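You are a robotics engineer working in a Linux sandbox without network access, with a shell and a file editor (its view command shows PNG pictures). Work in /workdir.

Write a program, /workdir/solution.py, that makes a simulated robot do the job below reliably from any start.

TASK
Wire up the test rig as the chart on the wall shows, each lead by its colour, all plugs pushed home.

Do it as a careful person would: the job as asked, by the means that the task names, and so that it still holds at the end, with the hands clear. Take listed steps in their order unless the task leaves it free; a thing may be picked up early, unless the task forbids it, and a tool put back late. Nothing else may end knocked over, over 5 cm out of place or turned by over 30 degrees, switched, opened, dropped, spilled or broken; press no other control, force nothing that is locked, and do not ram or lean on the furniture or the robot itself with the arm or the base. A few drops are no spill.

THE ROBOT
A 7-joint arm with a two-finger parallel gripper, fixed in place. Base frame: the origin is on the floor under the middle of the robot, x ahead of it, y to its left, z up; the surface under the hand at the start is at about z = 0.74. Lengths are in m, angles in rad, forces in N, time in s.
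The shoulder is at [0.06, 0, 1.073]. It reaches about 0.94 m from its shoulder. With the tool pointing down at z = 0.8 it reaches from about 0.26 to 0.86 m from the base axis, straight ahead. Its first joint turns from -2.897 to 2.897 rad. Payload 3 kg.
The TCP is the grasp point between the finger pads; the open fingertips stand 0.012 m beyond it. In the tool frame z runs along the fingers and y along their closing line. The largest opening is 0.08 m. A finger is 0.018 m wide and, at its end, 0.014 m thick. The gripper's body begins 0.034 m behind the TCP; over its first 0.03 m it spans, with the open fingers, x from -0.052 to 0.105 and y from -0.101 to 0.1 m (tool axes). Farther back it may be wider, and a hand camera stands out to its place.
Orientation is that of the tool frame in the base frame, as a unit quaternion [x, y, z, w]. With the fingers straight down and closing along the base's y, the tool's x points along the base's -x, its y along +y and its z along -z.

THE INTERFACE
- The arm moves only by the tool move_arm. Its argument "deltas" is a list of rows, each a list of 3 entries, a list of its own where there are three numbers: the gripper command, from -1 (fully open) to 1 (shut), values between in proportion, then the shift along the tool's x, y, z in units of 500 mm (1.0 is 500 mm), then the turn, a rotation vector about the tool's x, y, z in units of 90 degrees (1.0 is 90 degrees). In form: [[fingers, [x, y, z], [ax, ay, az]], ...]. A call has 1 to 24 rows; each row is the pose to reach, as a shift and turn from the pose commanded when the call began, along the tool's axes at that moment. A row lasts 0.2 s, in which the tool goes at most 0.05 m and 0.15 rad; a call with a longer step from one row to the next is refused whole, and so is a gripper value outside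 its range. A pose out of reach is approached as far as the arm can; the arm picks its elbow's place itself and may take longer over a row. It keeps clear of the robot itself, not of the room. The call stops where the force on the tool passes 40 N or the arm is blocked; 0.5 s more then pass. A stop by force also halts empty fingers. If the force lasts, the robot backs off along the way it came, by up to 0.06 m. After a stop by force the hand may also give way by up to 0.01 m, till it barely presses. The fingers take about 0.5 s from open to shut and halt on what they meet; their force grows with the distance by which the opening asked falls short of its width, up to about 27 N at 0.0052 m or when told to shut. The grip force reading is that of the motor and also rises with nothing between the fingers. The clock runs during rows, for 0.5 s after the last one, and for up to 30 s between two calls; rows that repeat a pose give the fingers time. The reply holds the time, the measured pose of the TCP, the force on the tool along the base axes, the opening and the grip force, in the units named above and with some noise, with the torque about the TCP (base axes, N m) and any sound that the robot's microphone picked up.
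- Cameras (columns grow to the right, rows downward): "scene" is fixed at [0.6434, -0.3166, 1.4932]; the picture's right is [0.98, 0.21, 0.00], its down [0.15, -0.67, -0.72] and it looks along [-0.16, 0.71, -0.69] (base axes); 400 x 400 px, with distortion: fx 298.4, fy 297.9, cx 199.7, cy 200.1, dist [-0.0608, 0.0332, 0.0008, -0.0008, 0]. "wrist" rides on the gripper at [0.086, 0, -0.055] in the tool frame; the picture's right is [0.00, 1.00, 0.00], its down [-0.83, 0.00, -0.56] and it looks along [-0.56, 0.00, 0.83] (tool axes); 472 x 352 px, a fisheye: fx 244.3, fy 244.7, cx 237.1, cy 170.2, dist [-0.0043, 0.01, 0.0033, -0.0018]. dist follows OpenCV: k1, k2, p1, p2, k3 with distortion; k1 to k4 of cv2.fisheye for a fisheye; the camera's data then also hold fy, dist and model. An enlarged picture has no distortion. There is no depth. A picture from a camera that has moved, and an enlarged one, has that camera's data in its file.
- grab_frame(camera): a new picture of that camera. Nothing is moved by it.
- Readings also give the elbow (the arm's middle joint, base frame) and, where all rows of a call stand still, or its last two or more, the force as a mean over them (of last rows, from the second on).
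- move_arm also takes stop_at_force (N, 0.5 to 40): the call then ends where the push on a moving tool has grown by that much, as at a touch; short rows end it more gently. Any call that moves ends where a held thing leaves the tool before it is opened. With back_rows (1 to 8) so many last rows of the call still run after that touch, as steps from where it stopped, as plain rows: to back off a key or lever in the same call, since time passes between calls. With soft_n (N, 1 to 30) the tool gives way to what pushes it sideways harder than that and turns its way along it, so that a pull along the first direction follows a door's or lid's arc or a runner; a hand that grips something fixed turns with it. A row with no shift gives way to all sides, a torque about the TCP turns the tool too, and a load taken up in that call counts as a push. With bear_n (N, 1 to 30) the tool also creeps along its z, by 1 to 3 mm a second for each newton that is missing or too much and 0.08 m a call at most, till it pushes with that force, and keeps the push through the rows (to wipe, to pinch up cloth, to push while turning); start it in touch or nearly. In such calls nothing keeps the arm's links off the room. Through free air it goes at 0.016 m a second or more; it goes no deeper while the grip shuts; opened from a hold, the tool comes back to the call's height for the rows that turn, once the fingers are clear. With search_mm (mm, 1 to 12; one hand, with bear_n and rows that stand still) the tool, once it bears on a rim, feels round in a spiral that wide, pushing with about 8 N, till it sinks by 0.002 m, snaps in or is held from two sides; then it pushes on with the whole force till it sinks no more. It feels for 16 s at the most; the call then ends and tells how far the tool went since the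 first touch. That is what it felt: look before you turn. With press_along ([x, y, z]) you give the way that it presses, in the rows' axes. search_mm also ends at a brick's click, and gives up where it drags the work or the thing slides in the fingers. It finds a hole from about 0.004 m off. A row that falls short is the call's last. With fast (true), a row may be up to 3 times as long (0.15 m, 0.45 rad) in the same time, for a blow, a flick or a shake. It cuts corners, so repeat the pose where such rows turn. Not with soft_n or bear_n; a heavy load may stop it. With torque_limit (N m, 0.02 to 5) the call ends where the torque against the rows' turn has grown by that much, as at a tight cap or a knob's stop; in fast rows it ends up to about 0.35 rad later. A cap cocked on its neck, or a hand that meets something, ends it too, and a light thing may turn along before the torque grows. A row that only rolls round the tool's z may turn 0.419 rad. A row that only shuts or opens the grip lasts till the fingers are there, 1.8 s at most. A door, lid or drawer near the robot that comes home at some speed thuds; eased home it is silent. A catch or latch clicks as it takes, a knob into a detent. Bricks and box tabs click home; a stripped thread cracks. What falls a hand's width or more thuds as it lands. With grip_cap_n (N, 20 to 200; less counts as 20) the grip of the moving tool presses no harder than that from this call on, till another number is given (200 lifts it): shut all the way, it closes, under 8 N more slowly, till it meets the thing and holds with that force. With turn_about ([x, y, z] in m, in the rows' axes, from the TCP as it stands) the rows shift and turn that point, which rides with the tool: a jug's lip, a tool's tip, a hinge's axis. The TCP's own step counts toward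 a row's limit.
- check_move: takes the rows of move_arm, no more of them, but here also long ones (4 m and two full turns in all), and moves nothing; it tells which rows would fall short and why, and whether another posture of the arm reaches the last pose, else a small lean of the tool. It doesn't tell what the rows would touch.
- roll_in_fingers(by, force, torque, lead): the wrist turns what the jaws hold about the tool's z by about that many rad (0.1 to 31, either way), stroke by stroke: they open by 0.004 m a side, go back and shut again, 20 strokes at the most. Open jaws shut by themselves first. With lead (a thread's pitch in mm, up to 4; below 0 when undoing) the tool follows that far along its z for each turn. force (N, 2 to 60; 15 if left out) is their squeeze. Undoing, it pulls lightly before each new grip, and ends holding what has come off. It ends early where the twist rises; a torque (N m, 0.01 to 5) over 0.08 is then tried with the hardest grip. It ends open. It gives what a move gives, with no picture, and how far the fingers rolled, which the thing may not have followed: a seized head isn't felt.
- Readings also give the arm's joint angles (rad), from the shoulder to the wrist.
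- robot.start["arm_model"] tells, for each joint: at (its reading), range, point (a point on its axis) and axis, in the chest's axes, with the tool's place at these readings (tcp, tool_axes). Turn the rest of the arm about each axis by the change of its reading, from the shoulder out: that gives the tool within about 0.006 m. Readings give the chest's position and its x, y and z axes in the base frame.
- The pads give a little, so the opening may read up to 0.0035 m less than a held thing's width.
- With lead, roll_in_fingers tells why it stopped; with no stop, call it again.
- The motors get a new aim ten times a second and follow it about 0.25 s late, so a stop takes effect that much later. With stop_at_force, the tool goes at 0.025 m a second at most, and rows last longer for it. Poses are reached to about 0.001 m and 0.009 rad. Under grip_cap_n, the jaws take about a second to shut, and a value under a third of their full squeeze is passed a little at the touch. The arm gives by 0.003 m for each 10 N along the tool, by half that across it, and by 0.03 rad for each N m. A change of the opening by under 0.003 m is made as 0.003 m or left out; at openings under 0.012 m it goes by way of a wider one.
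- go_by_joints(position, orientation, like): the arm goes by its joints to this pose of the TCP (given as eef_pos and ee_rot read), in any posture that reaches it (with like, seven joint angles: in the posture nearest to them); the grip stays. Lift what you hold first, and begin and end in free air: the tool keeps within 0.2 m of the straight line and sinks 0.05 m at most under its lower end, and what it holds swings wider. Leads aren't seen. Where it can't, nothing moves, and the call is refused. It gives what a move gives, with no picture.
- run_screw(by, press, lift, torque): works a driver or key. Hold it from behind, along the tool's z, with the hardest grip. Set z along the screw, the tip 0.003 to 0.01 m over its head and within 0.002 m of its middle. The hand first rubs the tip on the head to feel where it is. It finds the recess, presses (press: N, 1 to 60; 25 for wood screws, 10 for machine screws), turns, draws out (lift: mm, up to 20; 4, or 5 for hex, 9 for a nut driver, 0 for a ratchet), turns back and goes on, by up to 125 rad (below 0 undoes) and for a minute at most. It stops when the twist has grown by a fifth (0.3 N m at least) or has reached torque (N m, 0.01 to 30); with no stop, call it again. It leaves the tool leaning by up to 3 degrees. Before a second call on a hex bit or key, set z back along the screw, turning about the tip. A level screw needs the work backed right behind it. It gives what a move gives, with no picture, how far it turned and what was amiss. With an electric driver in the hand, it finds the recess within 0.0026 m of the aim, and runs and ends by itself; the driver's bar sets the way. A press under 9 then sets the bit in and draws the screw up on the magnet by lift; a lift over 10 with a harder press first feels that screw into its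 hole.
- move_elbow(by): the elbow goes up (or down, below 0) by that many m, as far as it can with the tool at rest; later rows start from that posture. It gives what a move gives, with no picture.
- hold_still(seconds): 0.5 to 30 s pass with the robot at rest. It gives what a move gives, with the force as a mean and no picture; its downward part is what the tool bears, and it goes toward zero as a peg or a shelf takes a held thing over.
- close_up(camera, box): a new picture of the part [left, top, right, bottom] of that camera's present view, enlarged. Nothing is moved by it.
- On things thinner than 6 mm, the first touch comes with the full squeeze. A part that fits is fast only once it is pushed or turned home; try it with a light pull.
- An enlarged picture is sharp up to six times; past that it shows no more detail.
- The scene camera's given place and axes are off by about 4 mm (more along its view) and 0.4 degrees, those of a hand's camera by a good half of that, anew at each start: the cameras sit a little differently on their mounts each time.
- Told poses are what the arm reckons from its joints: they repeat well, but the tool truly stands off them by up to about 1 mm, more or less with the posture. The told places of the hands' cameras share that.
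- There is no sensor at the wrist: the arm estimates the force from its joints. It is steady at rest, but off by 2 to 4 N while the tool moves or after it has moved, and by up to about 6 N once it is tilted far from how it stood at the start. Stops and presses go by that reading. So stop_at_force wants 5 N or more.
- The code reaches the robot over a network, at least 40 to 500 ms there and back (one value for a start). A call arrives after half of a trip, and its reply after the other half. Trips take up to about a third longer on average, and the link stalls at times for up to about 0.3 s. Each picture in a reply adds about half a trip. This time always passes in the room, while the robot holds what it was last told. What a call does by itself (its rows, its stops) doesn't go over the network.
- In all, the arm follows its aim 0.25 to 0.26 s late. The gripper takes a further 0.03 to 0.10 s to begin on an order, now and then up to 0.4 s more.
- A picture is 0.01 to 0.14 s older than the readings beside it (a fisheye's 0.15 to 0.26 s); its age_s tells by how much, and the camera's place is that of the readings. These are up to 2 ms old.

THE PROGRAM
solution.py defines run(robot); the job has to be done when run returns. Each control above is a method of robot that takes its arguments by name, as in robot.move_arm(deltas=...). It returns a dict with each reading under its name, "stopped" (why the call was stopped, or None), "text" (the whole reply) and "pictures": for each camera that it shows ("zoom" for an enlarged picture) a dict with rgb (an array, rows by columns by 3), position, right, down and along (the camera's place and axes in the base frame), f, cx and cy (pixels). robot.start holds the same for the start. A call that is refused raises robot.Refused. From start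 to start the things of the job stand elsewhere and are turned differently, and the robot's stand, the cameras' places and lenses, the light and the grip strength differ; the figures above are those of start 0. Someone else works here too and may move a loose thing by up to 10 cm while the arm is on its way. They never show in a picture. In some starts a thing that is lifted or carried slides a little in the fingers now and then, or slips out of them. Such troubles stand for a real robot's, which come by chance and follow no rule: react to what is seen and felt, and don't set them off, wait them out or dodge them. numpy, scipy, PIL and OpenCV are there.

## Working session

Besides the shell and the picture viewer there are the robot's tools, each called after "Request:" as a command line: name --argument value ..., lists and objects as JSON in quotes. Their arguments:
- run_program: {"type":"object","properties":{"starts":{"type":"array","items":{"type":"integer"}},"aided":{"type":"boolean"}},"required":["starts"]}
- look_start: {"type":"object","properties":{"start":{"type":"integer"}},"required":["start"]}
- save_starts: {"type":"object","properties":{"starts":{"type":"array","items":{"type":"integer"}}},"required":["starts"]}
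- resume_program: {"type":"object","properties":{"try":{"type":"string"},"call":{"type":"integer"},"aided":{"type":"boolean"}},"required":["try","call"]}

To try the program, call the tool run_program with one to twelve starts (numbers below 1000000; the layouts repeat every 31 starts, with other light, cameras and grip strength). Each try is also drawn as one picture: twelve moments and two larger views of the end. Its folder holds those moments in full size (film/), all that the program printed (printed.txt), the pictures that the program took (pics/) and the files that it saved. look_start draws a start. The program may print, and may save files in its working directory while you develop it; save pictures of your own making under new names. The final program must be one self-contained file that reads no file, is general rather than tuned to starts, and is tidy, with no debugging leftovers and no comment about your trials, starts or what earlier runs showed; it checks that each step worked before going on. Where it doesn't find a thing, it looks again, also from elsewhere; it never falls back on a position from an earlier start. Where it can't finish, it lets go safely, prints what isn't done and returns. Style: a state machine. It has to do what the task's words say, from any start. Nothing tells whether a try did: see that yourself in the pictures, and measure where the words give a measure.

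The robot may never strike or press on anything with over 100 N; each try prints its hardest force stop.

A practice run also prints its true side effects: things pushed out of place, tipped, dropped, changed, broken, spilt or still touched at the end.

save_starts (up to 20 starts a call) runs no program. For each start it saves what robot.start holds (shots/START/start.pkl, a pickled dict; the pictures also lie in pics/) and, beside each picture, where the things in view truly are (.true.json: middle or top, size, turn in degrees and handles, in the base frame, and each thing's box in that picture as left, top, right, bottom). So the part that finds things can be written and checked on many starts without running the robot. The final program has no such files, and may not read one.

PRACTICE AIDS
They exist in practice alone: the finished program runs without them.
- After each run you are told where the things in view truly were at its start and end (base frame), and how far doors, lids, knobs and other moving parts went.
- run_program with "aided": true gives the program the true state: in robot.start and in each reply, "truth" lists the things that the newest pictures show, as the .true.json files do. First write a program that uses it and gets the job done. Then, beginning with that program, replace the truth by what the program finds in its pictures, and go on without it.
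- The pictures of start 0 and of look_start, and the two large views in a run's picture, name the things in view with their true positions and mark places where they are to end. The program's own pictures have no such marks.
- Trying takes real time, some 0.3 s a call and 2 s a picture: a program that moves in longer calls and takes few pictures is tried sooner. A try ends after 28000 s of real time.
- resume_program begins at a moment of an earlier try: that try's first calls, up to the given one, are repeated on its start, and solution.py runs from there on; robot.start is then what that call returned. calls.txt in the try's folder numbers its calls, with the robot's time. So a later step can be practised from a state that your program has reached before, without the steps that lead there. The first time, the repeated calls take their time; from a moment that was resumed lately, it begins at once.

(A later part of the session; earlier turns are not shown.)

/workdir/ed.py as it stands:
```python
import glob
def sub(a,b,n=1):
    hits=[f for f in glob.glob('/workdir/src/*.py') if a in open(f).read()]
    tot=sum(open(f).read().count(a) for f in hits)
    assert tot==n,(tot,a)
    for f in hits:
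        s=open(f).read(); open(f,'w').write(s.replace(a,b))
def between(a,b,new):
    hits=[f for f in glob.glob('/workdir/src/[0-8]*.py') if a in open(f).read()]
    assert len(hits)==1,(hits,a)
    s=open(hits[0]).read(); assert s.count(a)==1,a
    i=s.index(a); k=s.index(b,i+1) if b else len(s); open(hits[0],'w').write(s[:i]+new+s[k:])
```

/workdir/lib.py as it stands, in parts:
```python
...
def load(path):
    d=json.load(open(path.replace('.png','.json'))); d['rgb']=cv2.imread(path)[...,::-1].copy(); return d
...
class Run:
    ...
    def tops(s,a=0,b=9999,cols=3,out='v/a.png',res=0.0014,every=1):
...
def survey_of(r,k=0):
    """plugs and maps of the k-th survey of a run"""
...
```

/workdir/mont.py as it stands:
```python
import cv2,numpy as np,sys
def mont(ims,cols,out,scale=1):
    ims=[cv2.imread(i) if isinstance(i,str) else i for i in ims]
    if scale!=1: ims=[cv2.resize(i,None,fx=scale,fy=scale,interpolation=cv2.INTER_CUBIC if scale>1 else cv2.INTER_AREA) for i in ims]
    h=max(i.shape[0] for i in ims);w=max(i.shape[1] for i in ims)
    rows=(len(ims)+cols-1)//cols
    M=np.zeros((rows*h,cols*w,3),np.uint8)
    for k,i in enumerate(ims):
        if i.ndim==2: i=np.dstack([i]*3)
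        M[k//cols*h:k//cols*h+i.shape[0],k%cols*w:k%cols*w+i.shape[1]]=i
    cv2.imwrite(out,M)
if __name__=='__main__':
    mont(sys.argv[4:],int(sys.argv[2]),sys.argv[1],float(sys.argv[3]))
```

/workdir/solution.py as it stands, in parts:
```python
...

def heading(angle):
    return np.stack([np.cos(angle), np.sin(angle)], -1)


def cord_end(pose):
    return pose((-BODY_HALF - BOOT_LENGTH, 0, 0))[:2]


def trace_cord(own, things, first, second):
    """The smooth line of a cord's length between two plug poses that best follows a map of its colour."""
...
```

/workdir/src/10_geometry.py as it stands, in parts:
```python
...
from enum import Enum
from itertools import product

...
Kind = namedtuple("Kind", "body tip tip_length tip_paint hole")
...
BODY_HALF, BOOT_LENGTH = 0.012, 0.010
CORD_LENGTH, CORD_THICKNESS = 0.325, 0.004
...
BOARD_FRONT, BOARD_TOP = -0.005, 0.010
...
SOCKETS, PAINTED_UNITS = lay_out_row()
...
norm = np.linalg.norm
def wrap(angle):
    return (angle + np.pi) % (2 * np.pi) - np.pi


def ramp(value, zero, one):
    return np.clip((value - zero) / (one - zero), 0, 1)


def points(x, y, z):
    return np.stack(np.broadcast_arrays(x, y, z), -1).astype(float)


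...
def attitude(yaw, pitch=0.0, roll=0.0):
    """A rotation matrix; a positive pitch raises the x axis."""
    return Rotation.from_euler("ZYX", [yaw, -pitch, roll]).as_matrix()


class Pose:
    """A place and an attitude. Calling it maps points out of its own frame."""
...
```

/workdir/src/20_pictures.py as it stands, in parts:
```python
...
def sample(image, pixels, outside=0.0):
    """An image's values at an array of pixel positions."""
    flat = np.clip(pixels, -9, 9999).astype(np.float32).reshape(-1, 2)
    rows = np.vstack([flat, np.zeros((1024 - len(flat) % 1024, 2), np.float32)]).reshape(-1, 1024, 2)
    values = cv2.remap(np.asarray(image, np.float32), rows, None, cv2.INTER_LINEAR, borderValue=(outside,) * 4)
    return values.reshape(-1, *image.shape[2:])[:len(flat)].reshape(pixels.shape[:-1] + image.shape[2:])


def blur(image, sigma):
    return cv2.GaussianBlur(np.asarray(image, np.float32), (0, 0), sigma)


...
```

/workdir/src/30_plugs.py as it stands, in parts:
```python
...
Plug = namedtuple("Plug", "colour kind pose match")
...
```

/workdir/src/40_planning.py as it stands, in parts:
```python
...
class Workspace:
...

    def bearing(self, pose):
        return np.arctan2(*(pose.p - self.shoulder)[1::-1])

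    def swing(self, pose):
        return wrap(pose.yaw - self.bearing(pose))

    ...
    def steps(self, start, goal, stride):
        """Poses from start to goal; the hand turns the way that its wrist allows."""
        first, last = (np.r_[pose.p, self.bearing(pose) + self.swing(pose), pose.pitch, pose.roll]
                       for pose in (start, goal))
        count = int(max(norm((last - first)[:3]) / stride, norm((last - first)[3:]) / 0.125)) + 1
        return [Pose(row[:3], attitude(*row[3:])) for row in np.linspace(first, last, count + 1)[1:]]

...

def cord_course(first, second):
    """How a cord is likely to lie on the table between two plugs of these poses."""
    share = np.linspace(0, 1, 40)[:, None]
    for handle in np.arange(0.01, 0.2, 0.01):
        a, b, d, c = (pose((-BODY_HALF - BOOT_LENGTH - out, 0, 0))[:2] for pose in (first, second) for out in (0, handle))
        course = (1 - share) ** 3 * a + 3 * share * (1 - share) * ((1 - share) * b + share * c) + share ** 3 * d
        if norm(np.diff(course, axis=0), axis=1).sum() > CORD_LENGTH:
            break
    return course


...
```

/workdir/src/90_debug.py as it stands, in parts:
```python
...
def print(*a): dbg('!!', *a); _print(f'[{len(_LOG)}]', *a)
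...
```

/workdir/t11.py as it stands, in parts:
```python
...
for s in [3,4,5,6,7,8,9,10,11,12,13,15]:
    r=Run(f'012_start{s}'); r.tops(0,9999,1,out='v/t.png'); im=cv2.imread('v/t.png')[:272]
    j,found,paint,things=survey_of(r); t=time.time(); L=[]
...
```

View /workdir/v/a.png

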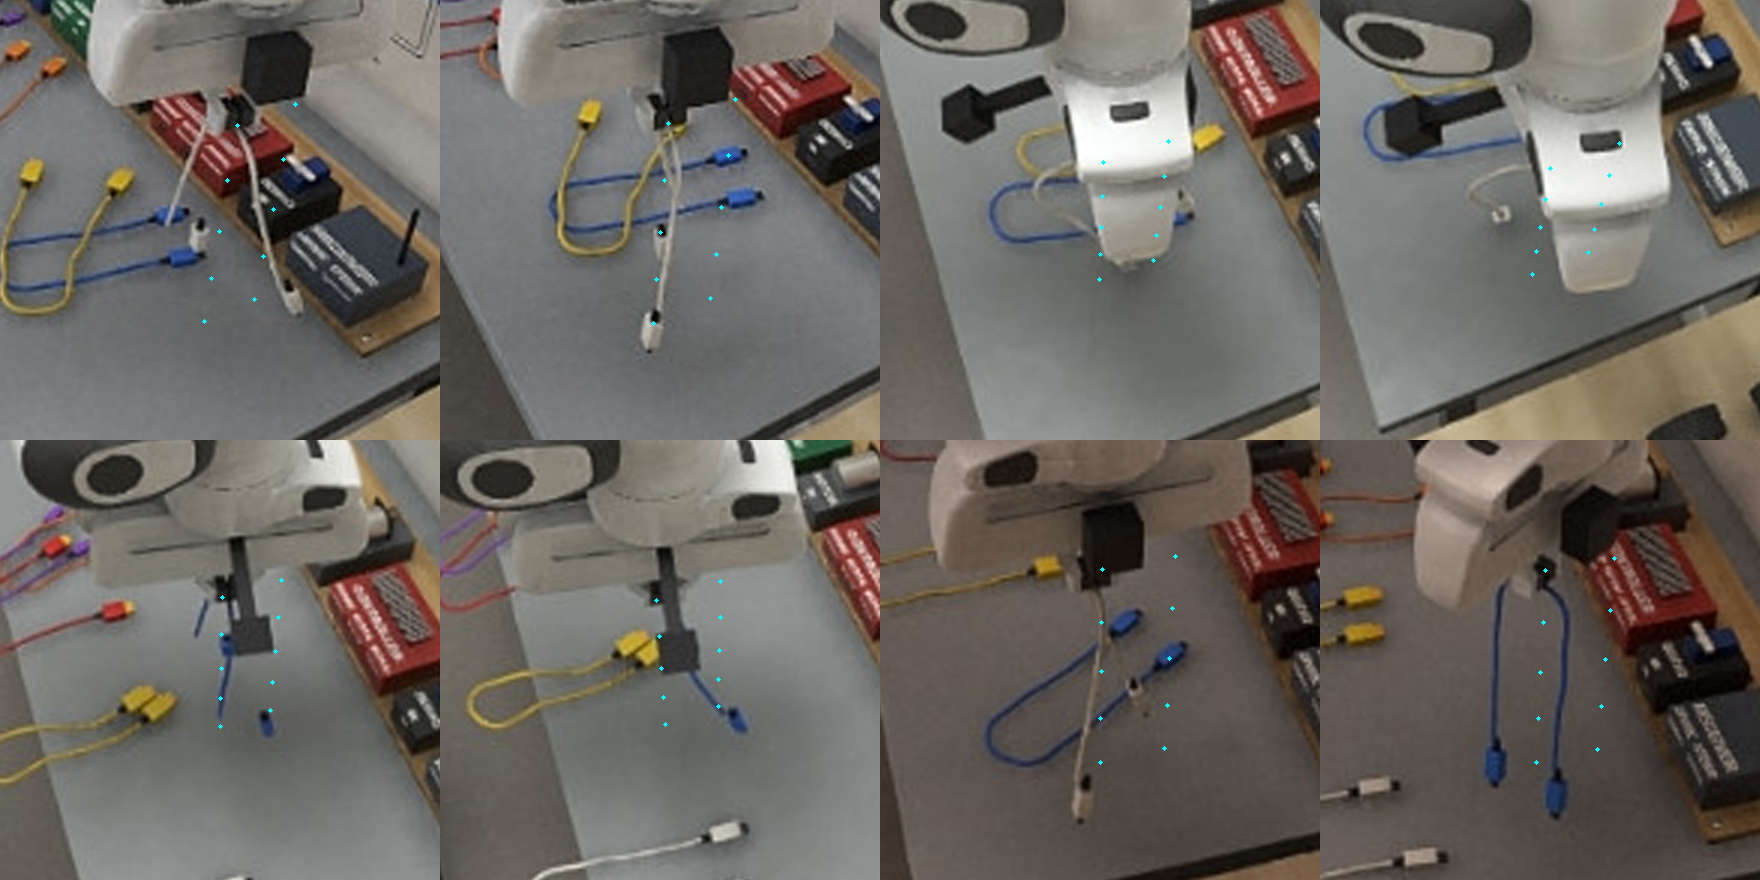

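```bash
cd /workdir && cat > src/35_cords.py <<'EOF'
# ---------------------------------------------------------------- leads in pictures

# cord is a line of LINKS links from the first of the two ends (plugs) to the second;
# under holds the colours of the leads that lie on this one.
Lead = namedtuple("Lead", "colour sockets ends cord under")

LINKS = 32
LINK, MIDDLE = CORD_LENGTH / LINKS, LINKS // 2
MAP_STEP = 0.002
MAP = points(np.arange(-0.46, BOARD_FRONT, MAP_STEP)[:, None], np.arange(-0.52, 0.52, MAP_STEP), CORD_THICKNESS)


def on_map(image, places):
    return sample(image, ((places - MAP[0, 0, :2]) / MAP_STEP)[..., ::-1])


def cord_end(plug):
    return plug.pose((-BODY_HALF - BOOT_LENGTH, 0, 0))[:2]


def plug_places(cord):
    """Where the plugs at the ends of a cord lie."""
    return cord[[0, -1]] + (cord[[0, -1]] - cord[[1, -2]]) * (BODY_HALF + BOOT_LENGTH) / LINK


def distances(places, line):
    return norm(places[:, None] - line, axis=2).min(1)


def trace_cord(merit, first, second=None):
    """The smooth line of a cord's length from a plug (to another) that gathers the most merit on the map."""
    bends = np.array([-0.9, -0.6, -0.4, -0.25, -0.1, 0, 0.1, 0.25, 0.4, 0.6, 0.9])
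    lines, angles, scores = cord_end(first)[None, None], np.array([first.pose.yaw + np.pi]), np.zeros(1)
    for left in range(LINKS - 1, -1, -1):
        angles = angles[:, None] + bends
        middles, tips = (lines[:, -1:] + share * LINK * heading(angles) for share in (0.5, 1))
        scores = scores[:, None] + on_map(merit, middles) + on_map(merit, tips) - bends ** 2
        astray = np.maximum(norm(tips - cord_end(second), axis=-1) - left * LINK, 0) if second else 0
        order = np.argsort((400 * astray - scores).ravel())
        cells = (np.round(tips / 0.003) @ (1e5, 1e2) + np.round(wrap(angles) / 0.3)).ravel()
        kept = order[np.sort(np.unique(cells[order], return_index=True)[1])[:600]]
        lines = np.concatenate([lines[kept // len(bends)], tips.reshape(-1, 1, 2)[kept]], 1)
        angles, scores = angles.ravel()[kept], scores.ravel()[kept]
    return lines[0]


def find_lead(paints, sockets, plugs):
    """The lead that begins at the first of the plugs and ends at one of the others, or out of sight.

    paints holds a map of each colour.
    """
    first = plugs[0]
    merit = np.maximum(blur(paints[first.colour], 0.9), 0.4 * blur(np.max(list(paints.values()), 0), 0.9))
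    cord = trace_cord(merit, first)
    second = next((plug for plug in plugs[1:] if plug.match > 0.62 or norm(cord_end(plug) - cord[-1]) < 0.03), None)
    if second:
        cord = trace_cord(merit, first, second)
    else:
        pose = Pose((*plug_places(cord)[1], first.kind.body[1] / 2), attitude(bearing(cord[-1] - cord[-3])))
        second = first._replace(pose=pose, match=0)
    return Lead(first.colour, sockets, (first, second), cord, set())


def lies_on(paints, upper, lower):
    """Whether one lead's colour shows where it crosses another."""
    lines = [np.vstack([lead.ends[0].pose((BODY_HALF, 0, 0))[:2], lead.cord, lead.ends[1].pose((BODY_HALF, 0, 0))[:2]])
             for lead in (upper, lower)]
    over, under = (np.linspace(line[:-1], line[1:], 10, endpoint=False).reshape(-1, 2) for line in lines)
    shows = on_map(paints[upper.colour] - paints[lower.colour], over) > 0.5
    return np.sum(shows & (distances(over, under) < 0.002)) > 2


EOF
cat > src/45_order.py <<'EOF'
# ---------------------------------------------------------------- the order of work

# A wired lead hangs in a loop in front of its sockets and would trap loose plugs there, so some
# leads are first laid aside, along the table's front edge. Costs are counted in such moves.
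ASIDE_X, ASIDE_HALF_WIDTH, ASIDE_CHOICES = -0.222, 0.037, 5


def u_shape(x, left, right):
    """The cord of a lead whose plugs lie side by side and face the rig."""
    side = np.linspace(1, -1, LINKS + 1)
    spread = np.sign(side) * np.interp(abs(side), (0, 0.17, 1), (0, 0.022, (left - right) / 2))
    back = np.interp(abs(side), (0, 0.07, 1), (0.146, 0.144, 0))
    return np.stack([x - BODY_HALF - BOOT_LENGTH - back, (left + right) / 2 + spread], 1)


def crowding(places, cord):
    """The cost of a lead lying where the fingers have to get at each of the places."""
    return 0.5 * ramp(distances(places, cord), 0.03, 0.014) + 2 * ramp(distances(places, plug_places(cord)), 0.045, 0.027)


def burden(upper, lower):
    """The cost of one lead lying on a loose one, or round its plugs."""
    squeeze = (1, 0.7)   # a loop strays sideways more than lengthways
    loop = np.float32(np.vstack([upper, plug_places(upper)[::-1]]) * squeeze)
    depths = np.array([cv2.pointPolygonTest(loop, tuple(place * squeeze), True) for place in plug_places(lower)])
    return 2.5 * ramp(depths, -0.03, -0.012).sum() + 0.5 * ramp(distances(upper, lower).min(), 0.012, 0.006)


def first_plug(places, sockets):
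    """Which of a lead's plugs to wire first, so that it neither passes the other nor drags it along.

    Returns the cost, the plug's index, its socket and where the other plug then lies.
    """
    options = []
    for index, socket, outward in zip(np.argsort(-places[:, 1]), sockets, (-1, 1)):
        x, y = places[1 - index]
        aside = outward * (y - socket.y)
        cost = (1.5 * ramp(aside, 0.05, 0.02) + 20 * max(-aside, 0) + 1.5 * ramp(np.hypot(x, aside), 0.26, 0.34)
                + 1.2 * ramp(aside, 0.15, 0.25) * ramp(x, -0.09, -0.05) + 2 * ramp(norm(places[0] - places[1]), 0.036, 0.028))
        swing = max(0.1 * ramp(x, -0.1, -0.2) - aside, 0)
        options.append((cost + 2 * swing, index, socket, (x, y + outward * swing)))
    return min(options)


def rank_moves(leads, fixed, moved):
    """Each move that can be made now, as (cost of the whole job after it, lead, y to lay it aside at or None to wire it).

    leads are the loose ones, fixed the cords that stay, and moved tells how often each colour has been moved.
    """
    wired, spots, shapes, moves = ASIDE_CHOICES + 1, [], [], {}
    for lead in leads:
        left, right = (socket.y for socket in lead.sockets)
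        low, high = sorted((lead.cord[:, 1].mean(), (left + right) / 2))
        spots.append(np.linspace(max(low - 0.07, -0.35), min(high + 0.07, 0.35), ASIDE_CHOICES))
        shapes.append([lead.cord, *(u_shape(ASIDE_X, y + ASIDE_HALF_WIDTH, y - ASIDE_HALF_WIDTH) for y in spots[-1]),
                       u_shape(-BODY_HALF, left, right)])
    steps = [(k, wired) for k in range(wired)] + [(0, k) for k in range(1, wired)]
    for (index, lead), (start, end) in product(enumerate(leads), steps):
        source, target = shapes[index][start], shapes[index][end]
        if end == wired:
            cost, _, _, swung = first_plug(plug_places(source), lead.sockets)
            handled = np.vstack([plug_places(source), swung])
        else:
            cost, handled = 1 + moved[lead.colour] ** 2 / 3, np.vstack([plug_places(target), source[MIDDLE]])
        cost = np.float32(cost + sum(crowding(handled, cord).sum() for cord in fixed))
        for other, places in zip(leads, shapes):
            if other is not lead:
                costs = [crowding(handled, cord).sum() + (k < wired) * burden(target, cord) for k, cord in enumerate(places)]
                if start == 0 and other.colour in lead.under:
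                    costs[0] += (burden(other.cord, source) + burden(source, other.cord)) / 2 + (end < wired)
                cost = np.add.outer(cost, np.float32(costs))
        moves[index, start, end] = cost
    to_go = np.full((wired + 1,) * len(leads), np.inf, np.float32)
    to_go.flat[-1] = 0
    for _, ((index, start, end), cost) in product(range(2 * len(leads)), moves.items()):
        by_place = np.moveaxis(to_go, index, 0)
        by_place[start] = np.minimum(by_place[start], cost + by_place[end])
    return [(np.ravel(cost + np.moveaxis(to_go, index, 0)[end])[0], leads[index], spots[index][end - 1] if end < wired else None)
            for (index, start, end), cost in moves.items() if start == 0]


EOF
python3 - <<'EOF'
from ed import *
between("def cord_course(first, second):",None,"")
sub("def points(x, y, z):",'''def heading(angle):
    return np.stack([np.cos(angle), np.sin(angle)], -1)


def bearing(vector):
    return np.arctan2(vector[..., 1], vector[..., 0])


def points(x, y, z):''')
sub('''    def bearing(self, pose):
        return np.arctan2(*(pose.p - self.shoulder)[1::-1])

''','')
sub("wrap(pose.yaw - self.bearing(pose))","wrap(pose.yaw - bearing(pose.p - self.shoulder))")
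sub("self.bearing(pose) + self.swing(pose)","bearing(pose.p - self.shoulder) + self.swing(pose)")
sub("from itertools import product","from itertools import permutations, product")
EOF
cat > t14.py <<'EOF'
from lib import *
COL=dict(red=(40,40,220),orange=(30,130,240),yellow=(30,210,230),green=(60,160,40),blue=(220,100,30),purple=(200,60,130),white=(255,255,255))
ims=[]
names=[f'012_start{s}' for s in [3,4,5,6,7,8,9,10,11,12,13,15]]+['011_start1','011_start2','011_start14']
for nm in names:
    if not os.path.exists(f'v/{nm}.pkl'):
        r=Run(nm); r.tops(0,40,1,out='v/t.png'); im=cv2.imread('v/t.png')[:272]
        j,found,paint,things=survey_of(r)
        pickle.dump((im,list(j.wiring.values()),[(p.colour,tuple(p.kind),p.pose.p,p.pose.R,p.match) for p in found],paint),open(f'v/{nm}.pkl','wb'))
    im,w,found,paint=pickle.load(open(f'v/{nm}.pkl','rb')); wiring=dict(zip(SOCKETS,w)); found=[Plug(c,Kind(*k),Pose(p,R),m) for c,k,p,R,m in found]
    t=time.time()
    leads=[find_lead(paint,[s for s in SOCKETS if wiring[s]==c],[p for p in found if p.colour==c]) for c in paint]
    for a,b in permutations(leads,2):
        if lies_on(paint,a,b): b.under.add(a.colour)
    txt=[f'{"/".join(l.under)}>{l.colour}' for l in leads if l.under]; fixed=[]; moved=Counter(); seq=[]
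    while leads:
        c,l,y=min(rank_moves(leads,fixed,moved),key=lambda m:m[0]+0.01*(m[2] is not None))
        if not seq: seq.append(f'{c:.1f} ({time.time()-t:.1f}s)')
        leads=[o for o in leads if o is not l]
        new=u_shape(-BODY_HALF,*(s.y for s in l.sockets)) if y is None else u_shape(ASIDE_X,y+.037,y-.037)
        for o in leads:
            o.under.discard(l.colour)
            if distances(new,o.cord).min()<.007: o.under.add(l.colour)
        if y is None: fixed.append(new); seq.append(l.colour[0].upper())
        else:
            leads.append(l._replace(cord=new,under=set())); moved[l.colour]+=1; seq.append(f'{l.colour[0]}{y*100:.0f}')
            cv2.polylines(im,[np.int32(np.stack([(0.45-new[:,1]),(0.02-new[:,0])],1)/0.0014*16)],False,COL[l.colour],1,cv2.LINE_AA,4)
    print(nm,txt,*seq); cv2.putText(im,nm[9:]+': '+' '.join(seq[1:]),(50,266),0,.55,(255,255,0),2); ims.append(im)
mont(ims,3,'v/a.png')
EOF
rm v/a.png; python3 t14.py
```

```text
012_start3 ['purple>green', 'white>blue', 'blue>white'] 6.0 (1.1s) B P W r14 Y O G R
012_start4 ['red>orange', 'yellow>blue'] 6.8 (1.2s) W y-9 g29 P r15 b-28 O Y G R B
012_start5 ['orange>red'] 3.8 (1.2s) y-13 O Y g23 P R G w-18 B W
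012_start6 ['yellow>red', 'orange>purple'] 3.4 (1.2s) W B Y o-11 g22 P R O G
012_start7 ['purple>orange'] 2.7 (1.1s) B P W o-3 R Y G O
012_start8 ['orange>red', 'yellow>blue'] 3.6 (1.2s) Y O g23 P R G w-31 B W
012_start9 ['yellow>blue'] 6.9 (1.4s) y-14 r5 p24 w-26 B O G Y R P W
012_start10 ['orange>purple'] 3.2 (1.3s) o-5 P G R Y O w-30 B W
012_start11 ['purple>orange'] 6.0 (1.4s) p35 o-3 R Y G P O w-31 B W
012_start12 [] 4.4 (1.2s) W g23 P b-28 Y B o-4 R G O
012_start13 ['orange>red', 'yellow>blue'] 4.8 (1.2s) W y-15 B Y o-5 g23 P R O G
012_start15 ['orange>red', 'red>orange', 'yellow>blue'] 6.9 (1.2s) P W y-5 B Y o-4 R G O
011_start1 ['white>blue'] 4.8 (1.2s) Y o2 R O g23 P G w-35 B W
011_start2 ['yellow>red'] 4.7 (1.2s) W B y-11 r6 O Y p26 G R P
011_start14 ['purple>orange', 'orange>purple'] 5.3 (1.3s) Y W B p35 o-3 R G P O
```

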